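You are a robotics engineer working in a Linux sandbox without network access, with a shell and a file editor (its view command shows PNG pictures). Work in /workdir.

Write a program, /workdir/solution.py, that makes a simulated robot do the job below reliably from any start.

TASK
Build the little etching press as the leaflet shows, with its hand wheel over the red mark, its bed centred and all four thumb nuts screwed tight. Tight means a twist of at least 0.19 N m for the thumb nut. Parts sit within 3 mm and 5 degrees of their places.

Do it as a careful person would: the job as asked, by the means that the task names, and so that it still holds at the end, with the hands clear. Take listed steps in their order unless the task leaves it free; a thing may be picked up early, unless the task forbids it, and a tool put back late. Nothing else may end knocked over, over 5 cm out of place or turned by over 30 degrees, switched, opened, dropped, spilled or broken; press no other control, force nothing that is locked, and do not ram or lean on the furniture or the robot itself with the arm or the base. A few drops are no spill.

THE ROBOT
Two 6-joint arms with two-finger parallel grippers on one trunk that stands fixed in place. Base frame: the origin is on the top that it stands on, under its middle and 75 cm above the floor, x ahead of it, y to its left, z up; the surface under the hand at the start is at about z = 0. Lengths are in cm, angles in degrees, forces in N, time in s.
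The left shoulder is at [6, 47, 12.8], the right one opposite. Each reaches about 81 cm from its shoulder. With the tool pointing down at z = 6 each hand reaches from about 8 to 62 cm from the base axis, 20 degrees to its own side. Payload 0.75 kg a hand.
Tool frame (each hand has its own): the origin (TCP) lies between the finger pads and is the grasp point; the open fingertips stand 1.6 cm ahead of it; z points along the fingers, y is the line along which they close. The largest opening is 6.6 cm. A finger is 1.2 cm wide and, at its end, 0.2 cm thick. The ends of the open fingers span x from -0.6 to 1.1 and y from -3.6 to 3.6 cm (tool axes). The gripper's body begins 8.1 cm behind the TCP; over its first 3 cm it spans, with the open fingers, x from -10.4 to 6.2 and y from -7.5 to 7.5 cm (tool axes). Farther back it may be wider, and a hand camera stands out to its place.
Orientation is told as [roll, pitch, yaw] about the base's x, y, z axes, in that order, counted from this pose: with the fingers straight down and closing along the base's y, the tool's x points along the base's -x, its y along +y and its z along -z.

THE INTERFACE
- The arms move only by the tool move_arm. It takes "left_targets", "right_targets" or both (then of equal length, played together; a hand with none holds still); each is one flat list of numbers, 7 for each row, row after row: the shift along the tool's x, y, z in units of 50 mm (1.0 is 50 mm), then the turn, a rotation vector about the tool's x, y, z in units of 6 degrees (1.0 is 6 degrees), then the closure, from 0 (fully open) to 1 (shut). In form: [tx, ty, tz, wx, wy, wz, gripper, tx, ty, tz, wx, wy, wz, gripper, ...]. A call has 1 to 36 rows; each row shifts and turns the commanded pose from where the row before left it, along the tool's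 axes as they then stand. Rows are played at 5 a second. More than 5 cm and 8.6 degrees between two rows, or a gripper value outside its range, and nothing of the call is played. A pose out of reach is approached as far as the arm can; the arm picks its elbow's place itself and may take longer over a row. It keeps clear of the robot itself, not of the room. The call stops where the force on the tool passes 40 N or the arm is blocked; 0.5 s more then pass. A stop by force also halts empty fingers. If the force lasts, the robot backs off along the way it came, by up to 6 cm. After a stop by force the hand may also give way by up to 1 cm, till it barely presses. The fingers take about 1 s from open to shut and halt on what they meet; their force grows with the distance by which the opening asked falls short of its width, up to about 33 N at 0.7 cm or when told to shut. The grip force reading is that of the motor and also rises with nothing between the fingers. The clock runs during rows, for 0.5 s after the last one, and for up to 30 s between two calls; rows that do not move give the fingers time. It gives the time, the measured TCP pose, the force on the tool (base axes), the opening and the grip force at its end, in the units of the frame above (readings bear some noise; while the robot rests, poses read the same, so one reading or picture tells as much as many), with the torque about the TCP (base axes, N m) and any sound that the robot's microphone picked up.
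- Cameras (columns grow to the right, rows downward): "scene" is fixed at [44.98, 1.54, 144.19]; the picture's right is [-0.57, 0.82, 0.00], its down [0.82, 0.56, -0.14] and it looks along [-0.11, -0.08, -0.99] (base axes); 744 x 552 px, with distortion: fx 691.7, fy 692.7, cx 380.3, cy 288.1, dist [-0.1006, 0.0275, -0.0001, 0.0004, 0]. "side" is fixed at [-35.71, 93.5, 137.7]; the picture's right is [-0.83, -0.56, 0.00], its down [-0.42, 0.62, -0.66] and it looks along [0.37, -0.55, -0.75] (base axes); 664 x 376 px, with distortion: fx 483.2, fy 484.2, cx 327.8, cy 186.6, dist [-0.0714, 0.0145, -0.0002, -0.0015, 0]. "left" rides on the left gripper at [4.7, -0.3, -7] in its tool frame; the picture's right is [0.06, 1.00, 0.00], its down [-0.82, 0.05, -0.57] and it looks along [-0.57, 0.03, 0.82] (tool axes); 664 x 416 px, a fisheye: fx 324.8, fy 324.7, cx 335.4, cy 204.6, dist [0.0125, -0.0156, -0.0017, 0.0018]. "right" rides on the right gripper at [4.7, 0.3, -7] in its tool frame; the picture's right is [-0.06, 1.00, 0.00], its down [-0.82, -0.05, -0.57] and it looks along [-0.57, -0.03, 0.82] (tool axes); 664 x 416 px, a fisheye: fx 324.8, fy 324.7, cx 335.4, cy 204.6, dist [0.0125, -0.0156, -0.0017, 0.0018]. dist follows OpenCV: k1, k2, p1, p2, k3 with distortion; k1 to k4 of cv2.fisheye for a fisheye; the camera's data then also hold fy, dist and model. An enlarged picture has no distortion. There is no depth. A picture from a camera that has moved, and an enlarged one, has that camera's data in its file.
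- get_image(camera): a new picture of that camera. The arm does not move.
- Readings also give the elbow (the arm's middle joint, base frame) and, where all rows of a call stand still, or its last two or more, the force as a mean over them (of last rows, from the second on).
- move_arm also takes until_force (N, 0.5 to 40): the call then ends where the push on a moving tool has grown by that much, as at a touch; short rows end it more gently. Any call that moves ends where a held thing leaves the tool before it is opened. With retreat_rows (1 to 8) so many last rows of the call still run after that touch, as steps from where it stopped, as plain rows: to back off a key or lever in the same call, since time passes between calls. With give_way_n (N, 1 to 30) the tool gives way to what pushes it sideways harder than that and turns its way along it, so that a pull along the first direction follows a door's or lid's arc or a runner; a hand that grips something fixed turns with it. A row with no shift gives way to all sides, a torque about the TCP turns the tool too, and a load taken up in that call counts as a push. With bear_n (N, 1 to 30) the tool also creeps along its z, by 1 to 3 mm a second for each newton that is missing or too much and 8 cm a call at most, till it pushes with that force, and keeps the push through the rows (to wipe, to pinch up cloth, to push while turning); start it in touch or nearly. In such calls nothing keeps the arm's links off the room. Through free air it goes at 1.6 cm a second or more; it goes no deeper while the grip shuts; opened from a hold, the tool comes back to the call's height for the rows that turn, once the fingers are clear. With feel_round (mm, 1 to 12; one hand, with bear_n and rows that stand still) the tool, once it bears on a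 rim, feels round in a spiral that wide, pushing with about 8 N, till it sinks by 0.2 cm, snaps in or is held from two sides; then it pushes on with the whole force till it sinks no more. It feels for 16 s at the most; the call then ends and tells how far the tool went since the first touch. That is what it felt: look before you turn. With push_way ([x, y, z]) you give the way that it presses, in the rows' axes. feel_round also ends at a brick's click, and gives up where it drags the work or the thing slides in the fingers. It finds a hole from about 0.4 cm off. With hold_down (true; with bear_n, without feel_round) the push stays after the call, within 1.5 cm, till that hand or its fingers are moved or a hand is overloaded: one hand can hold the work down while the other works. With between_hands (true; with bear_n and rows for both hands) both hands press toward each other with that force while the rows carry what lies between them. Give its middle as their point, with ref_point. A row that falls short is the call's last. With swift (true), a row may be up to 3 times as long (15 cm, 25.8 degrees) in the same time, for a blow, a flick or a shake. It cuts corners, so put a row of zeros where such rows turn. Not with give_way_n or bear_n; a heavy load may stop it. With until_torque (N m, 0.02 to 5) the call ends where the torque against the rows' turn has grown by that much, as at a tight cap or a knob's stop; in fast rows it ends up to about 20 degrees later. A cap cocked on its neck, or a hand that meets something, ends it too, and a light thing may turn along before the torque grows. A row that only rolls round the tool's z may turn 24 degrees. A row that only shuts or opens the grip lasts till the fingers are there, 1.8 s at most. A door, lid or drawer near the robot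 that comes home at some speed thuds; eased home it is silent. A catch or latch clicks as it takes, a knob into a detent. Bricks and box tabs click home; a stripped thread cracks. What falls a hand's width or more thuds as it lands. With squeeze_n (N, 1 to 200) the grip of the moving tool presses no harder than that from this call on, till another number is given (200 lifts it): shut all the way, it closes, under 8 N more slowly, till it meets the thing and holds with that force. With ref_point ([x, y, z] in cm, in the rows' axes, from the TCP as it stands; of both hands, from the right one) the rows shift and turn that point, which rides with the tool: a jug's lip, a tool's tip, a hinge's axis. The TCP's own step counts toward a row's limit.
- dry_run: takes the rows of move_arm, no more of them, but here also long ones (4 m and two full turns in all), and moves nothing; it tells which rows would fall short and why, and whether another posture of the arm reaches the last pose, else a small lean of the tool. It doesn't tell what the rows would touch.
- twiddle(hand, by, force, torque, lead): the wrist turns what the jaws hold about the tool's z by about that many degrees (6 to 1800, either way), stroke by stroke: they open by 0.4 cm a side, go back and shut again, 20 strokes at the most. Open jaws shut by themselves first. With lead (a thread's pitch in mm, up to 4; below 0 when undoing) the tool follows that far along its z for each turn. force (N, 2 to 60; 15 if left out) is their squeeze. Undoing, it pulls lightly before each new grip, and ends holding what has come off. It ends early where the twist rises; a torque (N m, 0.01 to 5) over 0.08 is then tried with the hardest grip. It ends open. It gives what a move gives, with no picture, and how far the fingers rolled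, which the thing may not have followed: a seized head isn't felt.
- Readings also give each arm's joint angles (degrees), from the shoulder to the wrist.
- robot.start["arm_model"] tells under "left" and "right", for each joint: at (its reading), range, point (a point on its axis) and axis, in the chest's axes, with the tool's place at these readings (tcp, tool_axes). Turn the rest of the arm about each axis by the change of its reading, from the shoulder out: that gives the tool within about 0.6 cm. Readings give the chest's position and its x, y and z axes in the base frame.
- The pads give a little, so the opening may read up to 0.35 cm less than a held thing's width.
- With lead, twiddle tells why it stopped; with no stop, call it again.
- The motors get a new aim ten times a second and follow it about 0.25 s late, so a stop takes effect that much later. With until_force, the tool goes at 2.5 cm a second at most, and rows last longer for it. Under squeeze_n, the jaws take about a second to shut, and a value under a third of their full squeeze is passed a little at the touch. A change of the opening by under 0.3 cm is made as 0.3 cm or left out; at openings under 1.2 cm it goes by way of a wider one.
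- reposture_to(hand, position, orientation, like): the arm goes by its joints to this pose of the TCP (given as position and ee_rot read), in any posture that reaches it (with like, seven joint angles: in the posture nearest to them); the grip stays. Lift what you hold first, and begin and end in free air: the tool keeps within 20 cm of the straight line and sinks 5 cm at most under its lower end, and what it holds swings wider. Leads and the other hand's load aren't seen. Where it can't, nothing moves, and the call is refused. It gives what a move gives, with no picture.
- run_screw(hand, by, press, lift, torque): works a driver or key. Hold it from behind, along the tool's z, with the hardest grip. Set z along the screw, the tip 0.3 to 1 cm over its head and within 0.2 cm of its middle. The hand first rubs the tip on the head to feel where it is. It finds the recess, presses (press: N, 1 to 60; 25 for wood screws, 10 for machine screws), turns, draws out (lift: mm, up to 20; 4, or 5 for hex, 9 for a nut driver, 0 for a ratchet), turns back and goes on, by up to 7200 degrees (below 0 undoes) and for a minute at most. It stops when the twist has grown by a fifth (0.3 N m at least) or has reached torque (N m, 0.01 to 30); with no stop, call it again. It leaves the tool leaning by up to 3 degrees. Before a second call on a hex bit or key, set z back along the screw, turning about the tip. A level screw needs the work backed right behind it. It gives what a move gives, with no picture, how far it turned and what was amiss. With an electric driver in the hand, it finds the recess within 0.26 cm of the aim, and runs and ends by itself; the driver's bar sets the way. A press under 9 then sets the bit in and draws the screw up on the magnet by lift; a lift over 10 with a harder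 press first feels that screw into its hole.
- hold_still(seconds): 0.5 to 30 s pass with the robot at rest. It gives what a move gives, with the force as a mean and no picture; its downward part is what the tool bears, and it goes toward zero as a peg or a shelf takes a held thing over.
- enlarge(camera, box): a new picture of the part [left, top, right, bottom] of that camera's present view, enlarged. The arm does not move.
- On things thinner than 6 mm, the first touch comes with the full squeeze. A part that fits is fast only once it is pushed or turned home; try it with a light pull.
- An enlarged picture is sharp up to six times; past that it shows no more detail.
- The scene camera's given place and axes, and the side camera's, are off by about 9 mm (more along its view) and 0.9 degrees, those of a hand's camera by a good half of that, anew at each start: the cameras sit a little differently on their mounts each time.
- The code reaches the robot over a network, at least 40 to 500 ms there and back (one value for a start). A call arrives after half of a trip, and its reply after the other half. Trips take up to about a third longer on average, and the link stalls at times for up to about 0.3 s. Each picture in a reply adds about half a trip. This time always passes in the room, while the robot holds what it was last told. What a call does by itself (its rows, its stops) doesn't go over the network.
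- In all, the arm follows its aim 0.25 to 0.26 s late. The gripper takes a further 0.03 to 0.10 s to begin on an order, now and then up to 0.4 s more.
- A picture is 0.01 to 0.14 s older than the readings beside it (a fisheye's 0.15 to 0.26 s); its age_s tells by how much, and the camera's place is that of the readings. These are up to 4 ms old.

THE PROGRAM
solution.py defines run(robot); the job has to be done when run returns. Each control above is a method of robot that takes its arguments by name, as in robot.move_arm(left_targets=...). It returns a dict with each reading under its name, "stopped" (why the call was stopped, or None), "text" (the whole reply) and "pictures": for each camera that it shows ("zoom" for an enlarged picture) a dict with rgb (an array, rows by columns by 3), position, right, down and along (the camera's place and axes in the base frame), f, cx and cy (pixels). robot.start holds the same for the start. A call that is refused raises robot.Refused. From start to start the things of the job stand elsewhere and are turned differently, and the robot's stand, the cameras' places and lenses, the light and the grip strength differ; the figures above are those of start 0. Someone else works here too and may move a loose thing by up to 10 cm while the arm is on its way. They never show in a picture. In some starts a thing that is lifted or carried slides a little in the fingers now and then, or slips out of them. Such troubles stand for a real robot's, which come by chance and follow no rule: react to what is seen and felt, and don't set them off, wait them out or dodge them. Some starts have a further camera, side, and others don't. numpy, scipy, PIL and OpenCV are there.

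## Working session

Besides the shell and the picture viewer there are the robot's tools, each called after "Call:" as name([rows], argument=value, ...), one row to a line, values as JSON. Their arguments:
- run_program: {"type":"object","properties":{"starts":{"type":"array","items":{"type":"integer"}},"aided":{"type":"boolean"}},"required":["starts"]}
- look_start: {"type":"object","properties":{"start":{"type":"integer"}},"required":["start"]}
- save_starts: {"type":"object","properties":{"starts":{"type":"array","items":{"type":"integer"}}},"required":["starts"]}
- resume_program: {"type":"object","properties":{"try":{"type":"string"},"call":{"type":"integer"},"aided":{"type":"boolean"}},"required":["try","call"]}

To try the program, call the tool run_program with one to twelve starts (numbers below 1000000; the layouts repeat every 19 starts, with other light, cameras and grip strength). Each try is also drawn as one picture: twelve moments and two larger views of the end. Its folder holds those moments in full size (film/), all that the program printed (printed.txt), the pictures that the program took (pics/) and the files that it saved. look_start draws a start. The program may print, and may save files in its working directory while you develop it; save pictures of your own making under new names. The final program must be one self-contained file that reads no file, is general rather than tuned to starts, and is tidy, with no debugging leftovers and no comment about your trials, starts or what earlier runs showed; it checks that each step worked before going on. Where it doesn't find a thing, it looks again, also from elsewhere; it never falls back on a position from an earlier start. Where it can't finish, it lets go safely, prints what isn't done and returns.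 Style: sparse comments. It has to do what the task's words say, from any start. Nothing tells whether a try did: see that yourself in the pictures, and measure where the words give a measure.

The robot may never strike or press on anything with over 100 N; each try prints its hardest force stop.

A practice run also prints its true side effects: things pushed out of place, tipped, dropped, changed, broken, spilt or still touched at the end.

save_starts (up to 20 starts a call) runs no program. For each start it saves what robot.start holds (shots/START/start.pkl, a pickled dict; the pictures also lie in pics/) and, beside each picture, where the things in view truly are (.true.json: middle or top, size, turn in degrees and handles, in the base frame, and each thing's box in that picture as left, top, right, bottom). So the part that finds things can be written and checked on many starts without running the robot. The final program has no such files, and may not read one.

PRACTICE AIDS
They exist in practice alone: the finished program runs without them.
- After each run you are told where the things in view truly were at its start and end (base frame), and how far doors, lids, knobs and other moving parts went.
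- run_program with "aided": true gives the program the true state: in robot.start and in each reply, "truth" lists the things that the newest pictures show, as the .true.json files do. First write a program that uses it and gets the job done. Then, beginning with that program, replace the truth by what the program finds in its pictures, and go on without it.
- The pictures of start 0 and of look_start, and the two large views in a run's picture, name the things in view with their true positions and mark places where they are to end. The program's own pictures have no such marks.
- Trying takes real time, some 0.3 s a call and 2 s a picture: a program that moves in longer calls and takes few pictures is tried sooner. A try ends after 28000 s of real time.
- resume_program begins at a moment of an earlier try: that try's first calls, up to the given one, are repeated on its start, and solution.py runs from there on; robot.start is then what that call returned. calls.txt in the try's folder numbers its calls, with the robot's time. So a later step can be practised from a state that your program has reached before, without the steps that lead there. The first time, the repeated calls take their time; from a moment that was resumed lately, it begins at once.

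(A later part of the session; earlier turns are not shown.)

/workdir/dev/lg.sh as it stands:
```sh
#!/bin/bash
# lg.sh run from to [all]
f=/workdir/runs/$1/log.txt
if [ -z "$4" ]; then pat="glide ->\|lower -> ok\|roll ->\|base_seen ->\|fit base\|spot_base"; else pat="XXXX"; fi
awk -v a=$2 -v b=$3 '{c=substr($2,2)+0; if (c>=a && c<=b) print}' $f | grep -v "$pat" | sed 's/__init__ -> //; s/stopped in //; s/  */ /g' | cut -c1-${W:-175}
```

Call:
run_program(starts=[11,39,41,52,53,54,55,56,42,43], aided=true)

```text
start 11: the program ran to its end; ended at 2210 s after 1270 calls; force stops 0; side effects: none; picture: runs/021_start11/film.png
truly, at the start (base frame, cm): bearing block middle [49.5, 5.8, 2.3], turned 6.0 degrees; bearing block middle [47.7, 16.1, 2.3], turned -118.0 degrees; bearing block middle [24.1, 16.4, 2.3], turned 54.0 degrees; bearing block middle [47.5, 32.4, 2.3], turned 39.0 degrees; lower press roller middle [37.9, 12.0, 2.6], turned -180.0 degrees; thin bed roller middle [35.8, 27.0, 2.0], turned -180.0 degrees; thin bed roller middle [41.8, 27.0, 2.0], turned -180.0 degrees; spacer sleeve middle [28.6, 3.5, 1.5], turned 68.0 degrees; spacer sleeve middle [47.8, -21.1, 1.5], turned 176.0 degrees; spacer sleeve middle [23.3, -49.2, 0.7], turned 148.0 degrees; spacer sleeve middle [18.3, -46.6, 0.7], turned -49.0 degrees; press bed middle [22.5, -28.8, 1.4], turned -10.0 degrees; top press roller middle [39.9, -36.6, 3.9], turned -180.0 degrees; bridge bar middle [27.3, 26.5, 1.3], turned -90.0 degrees; bridge bar middle [28.5, 36.7, 0.5], turned 98.0 degrees; thumb nut middle [49.6, -30.8, 1.7], turned 66.0 degrees
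truly, at the end (base frame, cm): bearing block middle [32.8, -1.4, 7.9], turned 89.0 degrees; bearing block middle [32.8, -11.6, 7.9], turned -90.0 degrees; bearing block middle [32.8, -11.6, 3.5], turned 90.0 degrees; bearing block middle [32.8, -1.4, 3.5], turned 90.0 degrees; lower press roller middle [32.8, -6.6, 4.3], turned 180.0 degrees; thin bed roller middle [25.3, -6.6, 5.0], turned -1.0 degrees; thin bed roller middle [40.3, -6.5, 5.0], turned 180.0 degrees; spacer sleeve middle [35.8, -11.5, 5.7], turned -70.0 degrees; spacer sleeve middle [29.8, -11.4, 5.7], turned 146.0 degrees; spacer sleeve middle [29.8, -1.5, 5.7], turned 27.0 degrees; spacer sleeve middle [35.9, -1.5, 5.7], turned 111.0 degrees; press bed middle [32.7, -6.6, 6.4], turned -90.0 degrees; top press roller middle [32.8, -7.9, 8.7], turned -180.0 degrees; bridge bar middle [32.8, -11.6, 9.9], turned 90.0 degrees; bridge bar middle [32.8, -1.5, 9.9], turned -91.0 degrees; thumb nut middle [35.8, -11.5, 11.2], turned -144.0 degrees

start 39: the program ran to its end; ended at 1898 s after 1427 calls; force stops 0; side effects: none; picture: runs/021_start39/film.png
truly, at the start (base frame, cm): bearing block middle [45.4, 6.0, 2.3], turned 76.0 degrees; bearing block middle [47.7, 21.2, 2.3], turned 179.0 degrees; bearing block middle [18.6, 7.9, 0.9], turned -64.0 degrees; bearing block middle [19.9, 18.1, 2.1], turned 102.0 degrees; lower press roller middle [37.9, 12.0, 2.6], turned 180.0 degrees; thin bed roller middle [35.8, 27.0, 2.0], turned 180.0 degrees; thin bed roller middle [41.8, 27.0, 2.0], turned 180.0 degrees; spacer sleeve middle [49.0, -39.9, 1.5], turned 97.0 degrees; spacer sleeve middle [18.2, -8.9, 0.7], turned 162.0 degrees; spacer sleeve middle [25.1,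 -40.6, 1.5], turned 11.0 degrees; spacer sleeve middle [18.3, -42.3, 0.7], turned -27.0 degrees; press bed middle [33.3, -21.3, 1.4], turned -90.0 degrees; top press roller middle [39.9, -36.6, 3.9], turned -180.0 degrees; bridge bar middle [27.8, 39.2, 0.5], turned -9.0 degrees; bridge bar middle [27.3, 31.5, 1.3], turned -90.0 degrees; thumb nut middle [48.9, -20.5, 1.7], turned 36.0 degrees
truly, at the end (base frame, cm): bearing block middle [32.9, -11.4, 3.5], turned 90.0 degrees; bearing block middle [32.9, -1.2, 3.5], turned -90.0 degrees; bearing block middle [18.6, 7.9, 0.9], turned -64.0 degrees; bearing block middle [31.2, -4.6, 2.9], turned 62.0 degrees; lower press roller middle [12.4, -3.1, 1.5], turned 30.0 degrees; thin bed roller middle [35.9, 27.1, 2.0], turned 180.0 degrees; thin bed roller middle [41.9, 27.1, 2.0], turned 180.0 degrees; spacer sleeve middle [49.1, -39.8, 1.5], turned 97.0 degrees; spacer sleeve middle [18.2, -8.9, 0.7], turned 162.0 degrees; spacer sleeve middle [25.2, -40.5, 1.5], turned 11.0 degrees; spacer sleeve middle [18.3, -42.3, 0.7], turned -27.0 degrees; press bed middle [33.4, -21.2, 1.4], turned -90.0 degrees; top press roller middle [39.9, -36.5, 3.9], turned 180.0 degrees; bridge bar middle [27.8, 39.2, 0.5], turned -9.0 degrees; bridge bar middle [27.4, 31.6, 1.3], turned -90.0 degrees; thumb nut middle [49.0, -20.4, 1.7], turned 36.0 degrees
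Not finished: a lower roller could not be put in its place. Not in place: lower roller, thin roller, thin roller, sleeve, sleeve, sleeve, sleeve, bed, bearing block, bearing block, top roller, bridge bar, bridge bar, thumb nut, thumb nut, thumb nut, thumb nut. Nuts not tight: 4.

start 41: the program ran to its end; ended at 1932 s after 1306 calls; force stops 0; side effects: none; picture: runs/021_start41/film.png
truly, at the start (base frame, cm): bearing block middle [30.7, 24.5, 2.3], turned 32.0 degrees; bearing block middle [20.3, 21.0, 2.1], turned 43.0 degrees; bearing block middle [48.2, 15.0, 2.3], turned -27.0 degrees; bearing block middle [47.1, 28.8, 2.3], turned -23.0 degrees; lower press roller middle [37.9, 17.0, 2.6], turned -180.0 degrees; thin bed roller middle [35.8, 32.0, 2.0], turned -180.0 degrees; thin bed roller middle [41.8, 32.0, 2.0], turned -180.0 degrees; spacer sleeve middle [46.5, 1.2, 1.5], turned 90.0 degrees; spacer sleeve middle [47.8, -31.3, 1.5], turned -174.0 degrees; spacer sleeve middle [7.0, -32.0, 0.7], turned -85.0 degrees; spacer sleeve middle [20.7, -32.9, 0.7], turned -91.0 degrees; press bed middle [36.6, -15.2, 1.4], turned -94.0 degrees; top press roller middle [39.9, -31.6, 3.9], turned -180.0 degrees; bridge bar middle [27.6, 33.3, 1.3], turned 77.0 degrees; bridge bar middle [28.0, 41.8, 1.0], turned 157.0 degrees; thumb nut middle [33.8, -23.2, 1.7], turned -120.0 degrees
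truly, at the end (base frame, cm): bearing block middle [32.8, 3.5, 3.5], turned -90.0 degrees; bearing block middle [32.9, 3.5, 7.9], turned -91.0 degrees; bearing block middle [32.8, -6.6, 3.5], turned 90.0 degrees; bearing block middle [32.9, -6.6, 7.9], turned 90.0 degrees; lower press roller middle [32.8, -1.6, 4.3], turned -180.0 degrees; thin bed roller middle [25.3, -1.6, 5.0], turned 180.0 degrees; thin bed roller middle [40.3, -1.6, 5.0], turned 180.0 degrees; spacer sleeve middle [29.9, 3.5, 5.7], turned -33.0 degrees; spacer sleeve middle [29.8, -6.5, 5.7], turned 1.0 degrees; spacer sleeve middle [35.8, -6.6, 5.7], turned 34.0 degrees; spacer sleeve middle [35.8, 3.4, 5.7], turned -113.0 degrees; press bed middle [32.8, -1.5, 6.4], turned 90.0 degrees; top press roller middle [32.9, -3.0, 8.7], turned 180.0 degrees; bridge bar middle [32.8, -6.6, 9.9], turned 90.0 degrees; bridge bar middle [32.8, 3.4, 9.9], turned -91.0 degrees; thumb nut middle [35.8, 3.5, 11.2], turned 52.0 degrees

start 52: the program ran to its end; ended at 1897 s after 1244 calls; force stops 0; side effects: none; picture: runs/021_start52/film.png
truly, at the start (base frame, cm): bearing block middle [47.4, 8.1, 2.3], turned -9.0 degrees; bearing block middle [27.3, 11.5, 2.3], turned -90.0 degrees; bearing block middle [27.3, 16.5, 2.3], turned -90.0 degrees; bearing block middle [18.6, 16.5, 1.5], turned 4.0 degrees; lower press roller middle [37.9, 12.0, 2.6], turned 180.0 degrees; thin bed roller middle [35.8, 27.0, 2.0], turned 180.0 degrees; thin bed roller middle [41.8, 27.0, 2.0], turned 180.0 degrees; spacer sleeve middle [18.2, -18.5, 0.7], turned -14.0 degrees; spacer sleeve middle [20.2, -30.5, 0.7], turned 47.0 degrees; spacer sleeve middle [25.4, -47.0, 1.5], turned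 -126.0 degrees; spacer sleeve middle [18.9, -43.6, 0.7], turned 103.0 degrees; press bed middle [36.4, -22.0, 1.4], turned -103.0 degrees; top press roller middle [39.9, -36.6, 3.9], turned -180.0 degrees; bridge bar middle [27.3, 26.5, 1.3], turned -90.0 degrees; bridge bar middle [29.3, 36.7, 1.0], turned 144.0 degrees; thumb nut middle [45.9, -39.1, 1.7], turned -160.0 degrees
truly, at the end (base frame, cm): bearing block middle [32.9, -1.5, 7.9], turned 89.0 degrees; bearing block middle [32.8, -1.5, 3.5], turned -90.0 degrees; bearing block middle [32.8, -11.5, 7.9], turned -90.0 degrees; bearing block middle [32.8, -11.5, 3.5], turned 90.0 degrees; lower press roller middle [32.8, -6.5, 4.3], turned -180.0 degrees; thin bed roller middle [40.3, -6.4, 5.0], turned -180.0 degrees; thin bed roller middle [25.3, -6.4, 5.0], turned 180.0 degrees; spacer sleeve middle [29.8, -11.4, 5.7], turned -71.0 degrees; spacer sleeve middle [35.8, -11.5, 5.7], turned 25.0 degrees; spacer sleeve middle [29.8, -1.5, 5.7], turned -126.0 degrees; spacer sleeve middle [35.8, -1.5, 5.7], turned -22.0 degrees; press bed middle [32.8, -6.4, 6.4], turned -90.0 degrees; top press roller middle [32.8, -8.2, 8.7], turned 180.0 degrees; bridge bar middle [32.8, -11.6, 9.9], turned 90.0 degrees; bridge bar middle [32.8, -1.5, 9.9], turned 89.0 degrees; thumb nut middle [29.8, -11.5, 11.2], turned 10.0 degrees

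start 53: the program ran to its end; ended at 1963 s after 1223 calls; force stops 0; side effects: none; picture: runs/021_start53/film.png
truly, at the start (base frame, cm): bearing block middle [42.3, 15.7, 2.3], turned -94.0 degrees; bearing block middle [13.8, 6.3, 1.5], turned -9.0 degrees; bearing block middle [22.3, 21.5, 2.3], turned -90.0 degrees; bearing block middle [40.9, 27.9, 2.3], turned -12.0 degrees; lower press roller middle [32.8, 17.0, 2.6], turned -180.0 degrees; thin bed roller middle [30.8, 32.0, 2.0], turned -180.0 degrees; thin bed roller middle [36.8, 32.0, 2.0], turned -180.0 degrees; spacer sleeve middle [41.8, -30.8, 1.5], turned 93.0 degrees; spacer sleeve middle [40.4, -8.2, 1.5], turned -177.0 degrees; spacer sleeve middle [19.9, -49.7, 0.7], turned 52.0 degrees; press bed middle [28.3, -16.3, 1.4], turned -90.0 degrees; top press roller middle [34.9, -31.6, 3.9], turned -180.0 degrees; bridge bar middle [22.3, 29.3, 1.3], turned 179.0 degrees; bridge bar middle [26.8, 40.9, 1.1], turned -167.0 degrees; thumb nut middle [42.7, -35.0, 1.7], turned -49.0 degrees; thumb nut middle [21.4, -29.6, 1.7], turned 136.0 degrees
truly, at the end (base frame, cm): bearing block middle [27.8, 3.6, 3.5], turned 90.0 degrees; bearing block middle [27.8, -6.5, 3.5], turned 90.0 degrees; bearing block middle [27.8, -6.5, 7.9], turned -90.0 degrees; bearing block middle [27.8, 3.5, 7.9], turned -91.0 degrees; lower press roller middle [27.8, -1.5, 4.3], turned -180.0 degrees; thin bed roller middle [35.3, -1.5, 5.0], turned 0.0 degrees; thin bed roller middle [20.3, -1.5, 5.0], turned 0.0 degrees; spacer sleeve middle [24.7, -6.5, 5.7], turned -178.0 degrees; spacer sleeve middle [24.8, 3.5, 5.7], turned 117.0 degrees; spacer sleeve middle [30.8, -6.5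, 5.7], turned -109.0 degrees; spacer sleeve middle [30.8, 3.5, 5.7], turned -99.0 degrees; press bed middle [27.8, -1.5, 6.4], turned 90.0 degrees; top press roller middle [27.8, -3.0, 8.7], turned 180.0 degrees; bridge bar middle [27.8, 3.5, 9.9], turned 90.0 degrees; bridge bar middle [27.7, -6.5, 9.9], turned 90.0 degrees; thumb nut middle [24.8, -6.5, 11.2], turned 115.0 degrees

start 54: the program ran to its end; ended at 2140 s after 1402 calls; force stops 0; side effects: none; picture: runs/021_start54/film.png
truly, at the start (base frame, cm): bearing block middle [33.0, 12.1, 2.3], turned -9.0 degrees; bearing block middle [45.6, 20.2, 2.3], turned -172.0 degrees; bearing block middle [25.2, 14.7, 2.3], turned -51.0 degrees; bearing block middle [27.3, 21.5, 2.3], turned -90.0 degrees; lower press roller middle [37.9, 12.0, 2.6], turned -180.0 degrees; thin bed roller middle [35.8, 27.0, 2.0], turned -180.0 degrees; thin bed roller middle [41.8, 27.0, 2.0], turned -180.0 degrees; spacer sleeve middle [45.9, -10.1, 1.5], turned -48.0 degrees; spacer sleeve middle [18.1, -19.5, 0.7], turned -59.0 degrees; spacer sleeve middle [17.9, -40.0, 0.7], turned 146.0 degrees; spacer sleeve middle [20.9, -51.7, 0.7], turned -104.0 degrees; press bed middle [33.3, -21.3, 1.4], turned -90.0 degrees; top press roller middle [39.9, -36.6, 3.9], turned -180.0 degrees; bridge bar middle [27.3, 26.5, 1.3], turned -90.0 degrees; bridge bar middle [35.2, 44.3, 0.5], turned 4.0 degrees; thumb nut middle [32.9, -29.5, 1.7], turned -30.0 degrees
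truly, at the end (base frame, cm): bearing block middle [32.7, -11.3, 7.9], turned -91.0 degrees; bearing block middle [32.9, -1.2, 7.9], turned 89.0 degrees; bearing block middle [32.7, -11.3, 3.5], turned 89.0 degrees; bearing block middle [32.9, -1.2, 3.5], turned 89.0 degrees; lower press roller middle [32.8, -6.4, 4.3], turned 179.0 degrees; thin bed roller middle [40.3, -6.4, 5.0], turned -1.0 degrees; thin bed roller middle [25.3, -6.3, 5.0], turned -1.0 degrees; spacer sleeve middle [29.8, -1.3, 5.7], turned -10.0 degrees; spacer sleeve middle [29.8, -11.2, 5.7], turned 47.0 degrees; spacer sleeve middle [35.8, -1.3, 5.7], turned 67.0 degrees; spacer sleeve middle [35.7, -11.3, 5.7], turned 31.0 degrees; press bed middle [32.8, -6.3, 6.4], turned 90.0 degrees; top press roller middle [32.8, -7.7, 8.7], turned 179.0 degrees; bridge bar middle [32.7, -11.3, 9.9], turned 89.0 degrees; bridge bar middle [32.9, -1.3, 11.7], turned -89.0 degrees; thumb nut middle [32.9, -29.5, 1.7], turned -30.0 degrees
Not finished: a bridge bar could not be put in its place. Not in place: bridge bar, thumb nut, thumb nut, thumb nut, thumb nut. Nuts not tight: 4.

start 55: the program ran to its end; ended at 2239 s after 1501 calls; force stops 0; side effects: none; picture: runs/021_start55/film.png
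truly, at the start (base frame, cm): bearing block middle [51.4, 21.5, 2.1], turned 49.0 degrees; bearing block middle [44.7, 37.1, 0.9], turned -82.0 degrees; bearing block middle [29.7, 10.8, 2.3], turned -76.0 degrees; bearing block middle [27.3, 21.5, 2.3], turned -90.0 degrees; lower press roller middle [37.9, 12.0, 2.6], turned -180.0 degrees; thin bed roller middle [35.8, 27.0, 2.0], turned -180.0 degrees; thin bed roller middle [41.8, 27.0, 2.0], turned -180.0 degrees; spacer sleeve middle [23.4, -32.2, 1.5], turned 138.0 degrees; spacer sleeve middle [51.2, -29.5, 0.7], turned 92.0 degrees; spacer sleeve middle [19.2, -43.9, 0.7], turned 65.0 degrees; spacer sleeve middle [20.1, -38.4, 0.7], turned -95.0 degrees; press bed middle [34.3, -19.2, 1.4], turned 95.0 degrees; top press roller middle [39.9, -36.6, 3.9], turned -180.0 degrees; bridge bar middle [27.3, 26.5, 1.3], turned -90.0 degrees; bridge bar middle [27.0, 35.8, 1.1], turned 146.0 degrees; thumb nut middle [18.1, -15.7, 0.9], turned 106.0 degrees
truly, at the end (base frame, cm): bearing block middle [32.8, -1.4, 3.5], turned 90.0 degrees; bearing block middle [32.8, -1.5, 7.9], turned 89.0 degrees; bearing block middle [32.8, -11.5, 7.9], turned -90.0 degrees; bearing block middle [32.8, -11.5, 3.5], turned -90.0 degrees; lower press roller middle [32.8, -6.4, 4.3], turned 180.0 degrees; thin bed roller middle [25.4, -6.5, 5.0], turned 180.0 degrees; thin bed roller middle [40.4, -6.5, 5.0], turned 180.0 degrees; spacer sleeve middle [29.8, -11.5, 5.7], turned 94.0 degrees; spacer sleeve middle [29.9, -1.5, 5.7], turned -22.0 degrees; spacer sleeve middle [35.8, -11.5, 5.7], turned -68.0 degrees; press bed middle [32.9, -6.4, 6.4], turned -90.0 degrees; top press roller middle [32.8, -8.1, 8.7],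 turned -180.0 degrees; bridge bar middle [32.8, -11.5, 9.9], turned -90.0 degrees; bridge bar middle [32.9, -1.5, 9.9], turned 90.0 degrees; thumb nut middle [29.8, -1.5, 11.2], turned 24.0 degrees; thumb nut middle [29.8, -11.5, 11.2], turned 85.0 degrees

start 56: the program ran to its end; ended at 2158 s after 1332 calls; force stops 0; side effects: none; picture: runs/021_start56/film.png
truly, at the start (base frame, cm): bearing block middle [50.9, 28.4, 2.1], turned -128.0 degrees; bearing block middle [27.3, 11.5, 2.3], turned -90.0 degrees; bearing block middle [44.1, 17.7, 2.3], turned 180.0 degrees; bearing block middle [26.1, 17.8, 2.3], turned -131.0 degrees; lower press roller middle [37.9, 12.0, 2.6], turned -180.0 degrees; thin bed roller middle [35.8, 27.0, 2.0], turned -180.0 degrees; thin bed roller middle [41.8, 27.0, 2.0], turned -180.0 degrees; spacer sleeve middle [49.2, -15.9, 1.5], turned -52.0 degrees; spacer sleeve middle [18.4, -22.7, 0.7], turned 97.0 degrees; spacer sleeve middle [16.4, -38.8, 0.7], turned 141.0 degrees; spacer sleeve middle [19.7, -48.9, 0.7], turned 2.0 degrees; press bed middle [33.3, -21.3, 1.4], turned -90.0 degrees; top press roller middle [39.9, -36.6, 3.9], turned -180.0 degrees; bridge bar middle [27.3, 26.5, 1.3], turned -90.0 degrees; bridge bar middle [34.8, 37.9, 0.9], turned -25.0 degrees; thumb nut middle [47.3, -28.7, 1.7], turned 30.0 degrees
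truly, at the end (base frame, cm): bearing block middle [32.8, -1.4, 3.5], turned -90.0 degrees; bearing block middle [32.7, -1.5, 7.9], turned -91.0 degrees; bearing block middle [32.8, -11.6, 3.5], turned -90.0 degrees; bearing block middle [32.7, -11.6, 7.9], turned 90.0 degrees; lower press roller middle [32.8, -6.6, 4.3], turned -180.0 degrees; thin bed roller middle [25.3, -6.5, 5.0], turned 0.0 degrees; thin bed roller middle [40.3, -6.6, 5.0], turned 0.0 degrees; spacer sleeve middle [29.8, -1.5, 5.7], turned 42.0 degrees; spacer sleeve middle [29.7, -11.5, 5.7], turned 170.0 degrees; spacer sleeve middle [35.8, -1.6, 5.7], turned -57.0 degrees; spacer sleeve middle [35.8, -11.5, 5.7], turned 139.0 degrees; press bed middle [32.8, -6.5, 6.4], turned 90.0 degrees; top press roller middle [32.7, -8.1, 8.7], turned 180.0 degrees; bridge bar middle [32.8, -11.6, 9.9], turned 90.0 degrees; bridge bar middle [32.9, -1.5, 9.9], turned -90.0 degrees; thumb nut middle [29.8, -11.5, 11.2], turned -155.0 degrees

start 42: the program ran to its end; ended at 2310 s after 1252 calls; force stops 0; side effects: none; picture: runs/021_start42/film.png
truly, at the start (base frame, cm): bearing block middle [26.2, 5.2, 2.3], turned 118.0 degrees; bearing block middle [49.4, 20.5, 2.3], turned -56.0 degrees; bearing block middle [43.8, 7.3, 2.3], turned -30.0 degrees; bearing block middle [18.0, 12.5, 1.5], turned 169.0 degrees; lower press roller middle [37.9, 12.0, 2.6], turned 180.0 degrees; thin bed roller middle [35.8, 27.0, 2.0], turned -180.0 degrees; thin bed roller middle [41.8, 27.0, 2.0], turned -180.0 degrees; spacer sleeve middle [18.9, -2.4, 0.7], turned -168.0 degrees; spacer sleeve middle [49.0, -25.2, 1.5], turned 157.0 degrees; spacer sleeve middle [18.3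, -48.5, 0.7], turned 55.0 degrees; spacer sleeve middle [26.2, -54.5, 0.7], turned -40.0 degrees; press bed middle [20.8, -22.1, 1.3], turned 98.0 degrees; top press roller middle [39.9, -36.6, 3.9], turned -180.0 degrees; bridge bar middle [27.2, 24.9, 1.3], turned -115.0 degrees; bridge bar middle [29.4, 31.9, 1.3], turned 83.0 degrees; thumb nut middle [19.7, -7.2, 0.9], turned 180.0 degrees
truly, at the end (base frame, cm): bearing block middle [32.8, -11.6, 7.9], turned 90.0 degrees; bearing block middle [32.8, -1.6, 3.5], turned -90.0 degrees; bearing block middle [32.8, -1.5, 7.9], turned 89.0 degrees; bearing block middle [32.8, -11.6, 3.5], turned -90.0 degrees; lower press roller middle [32.8, -6.5, 4.3], turned -180.0 degrees; thin bed roller middle [25.3, -6.6, 5.0], turned 180.0 degrees; thin bed roller middle [40.3, -6.5, 5.0], turned -180.0 degrees; spacer sleeve middle [29.8, -1.6, 5.7], turned -4.0 degrees; spacer sleeve middle [29.7, -11.5, 5.7], turned -55.0 degrees; spacer sleeve middle [35.8, -1.5, 5.7], turned -14.0 degrees; spacer sleeve middle [35.7, -11.6, 5.7], turned 81.0 degrees; press bed middle [32.8, -6.6, 6.4], turned -90.0 degrees; top press roller middle [32.8, -8.2, 8.7], turned 179.0 degrees; bridge bar middle [32.7, -11.6, 9.9], turned 90.0 degrees; bridge bar middle [32.8, -1.6, 9.9], turned -90.0 degrees; thumb nut middle [35.8, -11.5, 11.2], turned -171.0 degrees

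start 43: the program ran to its end; ended at 2078 s after 1413 calls; force stops 0; side effects: none; picture: runs/021_start43/film.png
truly, at the start (base frame, cm): bearing block middle [48.0, -0.1, 2.3], turned 35.0 degrees; bearing block middle [47.9, 8.2, 2.3], turned -57.0 degrees; bearing block middle [18.7, 15.4, 1.5], turned 31.0 degrees; bearing block middle [18.5, 3.0, 1.5], turned -33.0 degrees; lower press roller middle [37.9, 12.0, 2.6], turned -180.0 degrees; thin bed roller middle [35.8, 27.0, 2.0], turned -180.0 degrees; thin bed roller middle [41.8, 27.0, 2.0], turned -180.0 degrees; spacer sleeve middle [19.1, -30.4, 0.7], turned -51.0 degrees; spacer sleeve middle [18.7, -14.4, 0.7], turned 71.0 degrees; spacer sleeve middle [19.0, -42.4, 0.7], turned 6.0 degrees; spacer sleeve middle [25.4, -42.0, 1.5], turned 99.0 degrees; press bed middle [40.1, -19.8, 1.4], turned -97.0 degrees; top press roller middle [39.9, -36.6, 3.9], turned -180.0 degrees; bridge bar middle [27.3, 26.5, 1.3], turned -90.0 degrees; bridge bar middle [26.8, 35.4, 1.1], turned -136.0 degrees; thumb nut middle [48.8, -29.4, 1.7], turned -82.0 degrees
truly, at the end (base frame, cm): bearing block middle [32.8, -1.5, 7.9], turned 89.0 degrees; bearing block middle [32.8, -11.5, 7.9], turned 90.0 degrees; bearing block middle [32.8, -1.4, 3.5], turned -90.0 degrees; bearing block middle [32.8, -11.5, 3.5], turned 90.0 degrees; lower press roller middle [32.7, -6.6, 4.3], turned -180.0 degrees; thin bed roller middle [25.3, -6.4, 5.0], turned 0.0 degrees; thin bed roller middle [40.3, -6.4, 5.0], turned 0.0 degrees; spacer sleeve middle [35.8, -11.5, 5.7], turned 117.0 degrees; spacer sleeve middle [29.8, -11.5, 5.7], turned -7.0 degrees; spacer sleeve middle [35.9,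 -1.5, 5.7], turned 157.0 degrees; spacer sleeve middle [29.8, -1.5, 5.7], turned -133.0 degrees; press bed middle [32.8, -6.5, 6.4], turned 90.0 degrees; top press roller middle [32.8, -8.2, 8.7], turned 180.0 degrees; bridge bar middle [32.8, -11.5, 9.9], turned 90.0 degrees; bridge bar middle [32.8, -1.5, 9.9], turned 89.0 degrees; thumb nut middle [35.8, -11.5, 11.2], turned 69.0 degrees
```

```bash
cd /workdir; grep -n "========" runs/021_start39/log.txt | cut -c1-100; W=190 bash dev/lg.sh 021_start39 0 330 | grep -v "survey ->\|anchor" | cut -c1-210 | head -120
```

```text
31:   160 c102  fill ======== bearing block [ 0.  -5.   1.5] cpu59 MB288
215:   667 c367  fill ======== bearing block [0.  5.  1.5] cpu156 MB295
272:   729 c409  fill ======== lower roller [0.  0.  2.3] cpu160 MB299
 10 c8 rebase REBASE [33.24 -6.22 2.07] yaw-2 tilt1.5
 42 c26 calibrate -> right 7 views x [ 0. 0.42 0.23 -0.05 1.14 -1.57 -0. -0. -0.02 0.02 -0.48 0.47 0.35 -0.14 0.02 0.25 0.04 0.01 0. 0.03] B [32.37 -6.51 2. ] yaw-0 tilt0.0
 120 c75 calibrate -> left 7 views x [-0.65 0.57 -0.44 1.71 -0.72 1.21 -0.75 -0.09 -0.11 -0.02 -0.31 0.23 0.46 0.18 -0.22 -0.21 -0.08 0. 0. 0. ] B [32.37 -6.51 2. ] yaw-0 tilt0.0
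 160 c102 rebase REBASE [32.37 -6.51 2. ] yaw-0 tilt0.0
 160 c102 find top roller next 0.00 | 0.57 [ 39.36 -34.99 3.87] yaw-0 tilt0.1
 160 c102 find bed next 0.62 | 0.71 [ 32.87 -21.31 1.35] yaw-0 tilt0.0
 160 c102 find bearing block next 0.49 | 0.71 [47.34 21.15 2.3 ] yaw89 tilt0.0 | 0.69 [45. 5.96 2.29] yaw166 tilt0.1 | 0.66 [19.58 18.11 2.09] yaw12 tilt7.5 | 0.57 [18.2 7.96 0.91] yaw-104 t
 160 c102 find bridge bar next 0.24 | 0.72 [27.45 39.11 0.47] yaw81 tilt0.0 | 0.66 [26.94 31.48 1.28] yaw0 tilt0.0
 160 c102 find thin roller next 0.00 | 0.74 [41.5 26.96 2.15] yaw0 tilt2.0 | 0.74 [35.5 26.98 2.02] yaw0 tilt0.0
 160 c102 find thumb nut next 0.00 | 0.75 [ 29.79 -53.72 0.84] yaw-2 tilt0.0 | 0.74 [ 48.43 -20.5 1.64] yaw3 tilt0.0 | 0.73 [ 27.91 -44.79 1.62] yaw-3 tilt0.0 | 0.69 [ 32.8 -34.3 1.63] yaw-3
 160 c102 find lower roller next 0.22 | 0.60 [37.43 11.96 2.6 ] yaw-0 tilt0.0
 160 c102 find sleeve next 0.66 | 0.69 [ 24.61 -40.58 1.49] yaw0 tilt0.0 | 0.68 [17.77 -8.88 0.69] yaw0 tilt0.0 | 0.68 [ 17.78 -42.27 0.7 ] yaw-0 tilt0.0 | 0.65 [ 48.5 -39.91 1.49] yaw-0 til
 160 c102 fill ======== bearing block [ 0. -5. 1.5] cpu59 MB288
 160 c102 plan 6.1 left (47.3,21.2,2.3) l0 e63 r0.00 o3.4 | left (12.0,-3.0,1.5) l0 e60 r0.00 o2.7 | right (12.0,-3.0,1.5) l0 e79 r0.00 o2.7 | right (32.4,-11.5,3.5) l0 e69 r0.10 o2.7
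 203 c108 fit bearing block 0.02 n266 d[ 0.66 -0. 0.05 -0.06 1.51 0.7 ] s0 all 0.02
 203 c108 recognise -> False [47.34 21.15 2.3 ] yaw89 tilt0.0
 203 c108 search SEARCH bearing block [47.34 21.15 0. ]
 215 c115 find bearing block next 0.41 | 0.55 [41.43 18.08 2.29] yaw77 tilt0.0
 215 c115 plan 6.2 left (19.6,18.1,2.1) l7 e111 r0.00 o3.4 | left (12.0,-3.0,1.5) l0 e60 r0.00 o2.7 | right (12.0,-3.0,1.5) l0 e79 r0.00 o2.7 | right (32.4,-11.5,3.5) l0 e69 r0.10 o2.7
 225 c120 fit bearing block 0.76 n232 d[-0.07 0.03 0.03 -0.26 0.83 0.32] s0 all 0.75 0.75 0.34 0.35 0.32 0.31 0.28 0.26 0.23 0.23 0.24 0.26 0.13 0.76
 225 c120 fit notch 0.73 n14 d[-0.01 -0. -0.01 0. -0.01 0. ] s0 all 0.73
 225 c120 recognise -> True [19.52 18.14 2.08] yaw12 tilt7.1 TRUE [-0.1 -0. 0. ] t8
 225 c120 plan 5.8 left (19.5,18.1,2.1) l7 e111 r0.00 o3.4 | left (12.0,-3.0,1.5) l0 e60 r0.00 o2.7 | right (12.0,-3.0,1.5) l0 e79 r0.00 o2.7 | right (32.4,-11.5,3.5) l0 e69 r0.10 o2.7
 225 c120 pick left (19.5,18.1,2.1) l7 e111 r0.00 o3.4
 238 c127 pick -> ok w1.71
 238 c127 plan 5.7 left (12.0,-3.0,1.5) l0 e60 r0.00 o2.7 | right (12.0,-3.0,1.5) l0 e79 r0.00 o2.7 | right (32.4,-11.5,3.5) l0 e69 r0.10 o2.7
 243 c131 fit bearing block 0.73 n204 d[ 0.01 0.01 -0.06 0.15 -0.87 -0.82] s0 all 0.73
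 243 c131 inspect -> True held [0.37 0.01 0.8 ] w1.71
 243 c131 plan 5.7 left (12.0,-3.0,1.5) l1 e60 r0.00 o2.7 | right (12.0,-3.0,1.5) l0 e79 r0.00 o2.7 | right (32.4,-11.5,3.5) l0 e69 r0.10 o2.7
 243 c131 put_down left (12.0,-3.0,1.5) l1 e60 r0.00 o2.7
 249 c134 release 
 252 c136 plan 2.1 right (12.0,-3.0,1.5) l0 e78 r0.00 o3.4 | right (32.4,-11.5,3.5) l0 e69 r0.10 o2.7
 263 c142 fit bearing block 0.79 n268 d[-0.03 0.02 0.08 0.84 1.34 -0.11] s0 all 0.79 0.74 0.33 0.29 0.39 0.34 0.39 0.33 0.26 0.26 0.32 0.27 0.22 0.26
 263 c142 fit notch 0.69 n14 d[-0.02 0. -0.01 -0. -0.01 0. ] s0 all 0.69
 263 c142 recognise -> True [11.98 -2.93 1.55] yaw-0 tilt1.4 TRUE [-0.1 -0.1 -0.1] t0
 263 c142 plan 1.7 right (12.0,-2.9,1.6) l1 e79 r0.00 o3.4 | right (32.4,-11.5,3.5) l0 e69 r0.10 o2.7
 263 c142 pick right (12.0,-2.9,1.6) l1 e79 r0.00 o3.4
 274 c148 pick -> ok w1.74
 274 c148 plan 1.6 right (32.4,-11.5,3.5) l0 e69 r0.10 o2.7
 276 c149 STOP move_arm row 6 (right hand): the held thing left the tool; the commanded pose is now the measured one []
 276 c149 SOUND thud
 276 c149 go RAISED Stopped('row 6 (right hand): the held thing left the tool; the commanded pose is now the measured one')
 276 c149 back_off BACK right
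 278 c151 back_off BACK right
 279 c153 search SEARCH bearing block [14.28 -3.26 0. ]
 292 c160 find bearing block next 0.26 | 0.58 [13.73 -3.6 1.48] yaw14 tilt0.0
 292 c160 plan 2.1 right (13.7,-3.6,1.5) l0 e79 r0.00 o3.4 | right (32.4,-11.5,3.5) l0 e68 r0.10 o2.7
 300 c165 fit bearing block 0.80 n284 d[-0.03 0.01 0.02 0.49 0.61 0.07] s0 all 0.80 0.76 0.40 0.37 0.42 0.41 0.34 0.36 0.21 0.27 0.29 0.24 0.26 0.22
 300 c165 fit notch 0.68 n14 d[-0.01 -0. -0.01 0. -0.01 0. ] s0 all 0.68
 300 c165 recognise -> True [13.7 -3.59 1.49] yaw14 tilt0.8 TRUE [-0.1 -0. 0. ] t0
 300 c165 plan 1.7 right (13.7,-3.6,1.5) l1 e79 r0.00 o3.4 | right (32.4,-11.5,3.5) l0 e68 r0.10 o2.7
 300 c165 pick right (13.7,-3.6,1.5) l1 e79 r0.00 o3.4
 311 c171 pick -> ok w1.74
 311 c171 plan 2.4 right (32.4,-11.5,3.5) l0 e67 r0.60 o2.7
 314 c172 STOP move_arm row 10 (right hand): the held thing left the tool; the commanded pose is now the measured one []
 314 c172 go RAISED Stopped('row 10 (right hand): the held thing left the tool; the commanded pose is now the measured one')
 314 c172 back_off BACK right
 316 c174 back_off BACK right
 317 c176 check_seat 
 317 c176 sides SIDES
 335 c190 search SEARCH bearing block [ 32.36 -11.51 0. ]
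 352 c197 find bearing block next 0.00
 352 c197 find bearing block FALLEN next 0.00
 391 c225 find bearing block next 0.71
 391 c225 find bearing block FALLEN next 0.66
 446 c254 find bearing block next 0.17
 446 c254 find bearing block FALLEN next 0.16
 509 c283 find bearing block next 0.37
 509 c283 find bearing block FALLEN next 0.22
 568 c313 find bearing block next 0.00
 568 c313 find bearing block FALLEN next 0.17
 568 c313 fit bearing block 0.06 n787 d[ 0.03 -0.04 -0.23 -1.39 -6.26 4.99] s0 all 0.01 0.01 0.01 0.01 0.01 0.01 0.01 0.01 0.01 0.00 0.01 0.01 0.02 0.02
 568 c313 check_seat -> NOT SEATED [-0. -0. -0.]
 568 c313 plan 8.8 left (45.0,6.0,2.3) l9 e48 r0.00 o3.4 | left (12.0,-3.0,1.5) l9 e59 r0.00 o2.7 | right (12.0,-3.0,1.5) l0 e79 r0.00 o2.7 | right (32.4,-11.5,3.5) l0 e69 r0.10 o2.7
 585 c318 fit bearing block 0.55 n254 d[ 0.01 -0.01 0.02 0.01 0.01 0. ] s0 all 0.55 0.55 0.30 0.25 0.29 0.27 0.28 0.23 0.24 0.38 0.19 0.30 0.20 0.30
 585 c318 fit notch 0.63 n28 d[-0. 0. 0. -0. -0.01 -0. ] s0 all 0.63
 585 c318 recognise -> True [45.03 5.96 2.32] yaw166 tilt0.0 TRUE [-0.1 0. -0. ] t0
 585 c318 plan 8.4 left (45.0,6.0,2.3) l9 e47 r0.00 o3.4 | left (12.0,-3.0,1.5) l9 e59 r0.00 o2.7 | right (12.0,-3.0,1.5) l0 e79 r0.00 o2.7 | right (32.4,-11.5,3.5) l0 e69 r0.10 o2.7
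 585 c318 pick left (45.0,6.0,2.3) l9 e47 r0.00 o3.4
 599 c326 pick -> ok w1.74
 599 c326 plan 8.3 left (12.0,-3.0,1.5) l9 e59 r0.00 o2.7 | right (12.0,-3.0,1.5) l0 e79 r0.00 o2.7 | right (32.4,-11.5,3.5) l0 e69 r0.10 o2.7
 609 c330 fit bearing block 0.66 n219 d[ 0.03 0.01 -0.04 0.13 -0.32 -0.06] s0 all 0.66
 609 c330 inspect -> True held [0.53 0. 0.57] w1.74
 609 c330 plan 8.3 left (12.0,-3.0,1.5) l9 e59 r0.00 o2.7 | right (12.0,-3.0,1.5) l0 e79 r0.00 o2.7 | right (32.4,-11.5,3.5) l0 e69 r0.10 o2.7
 609 c330 put_down left (12.0,-3.0,1.5) l9 e59 r0.00 o2.7
 File "solution.py", line 2128, in build
 try: _build(self)
 ~~~~~~^^^^^^
 File "solution.py", line 1997, in build
 self.fill(seat)
 ~~~~~~~~~^^^^^^
 File "solution.py", line 2073, in outer
 try: r = inner(self, *a, **k)
 ~~~~~^^^^^^^^^^^^^^^
 File "solution.py", line 1922, in fill
 raise Unfinished(f"a {seat.kind.name} could not be put in its place")
<run_path>.Unfinished: a lower roller could not be put in its place
```

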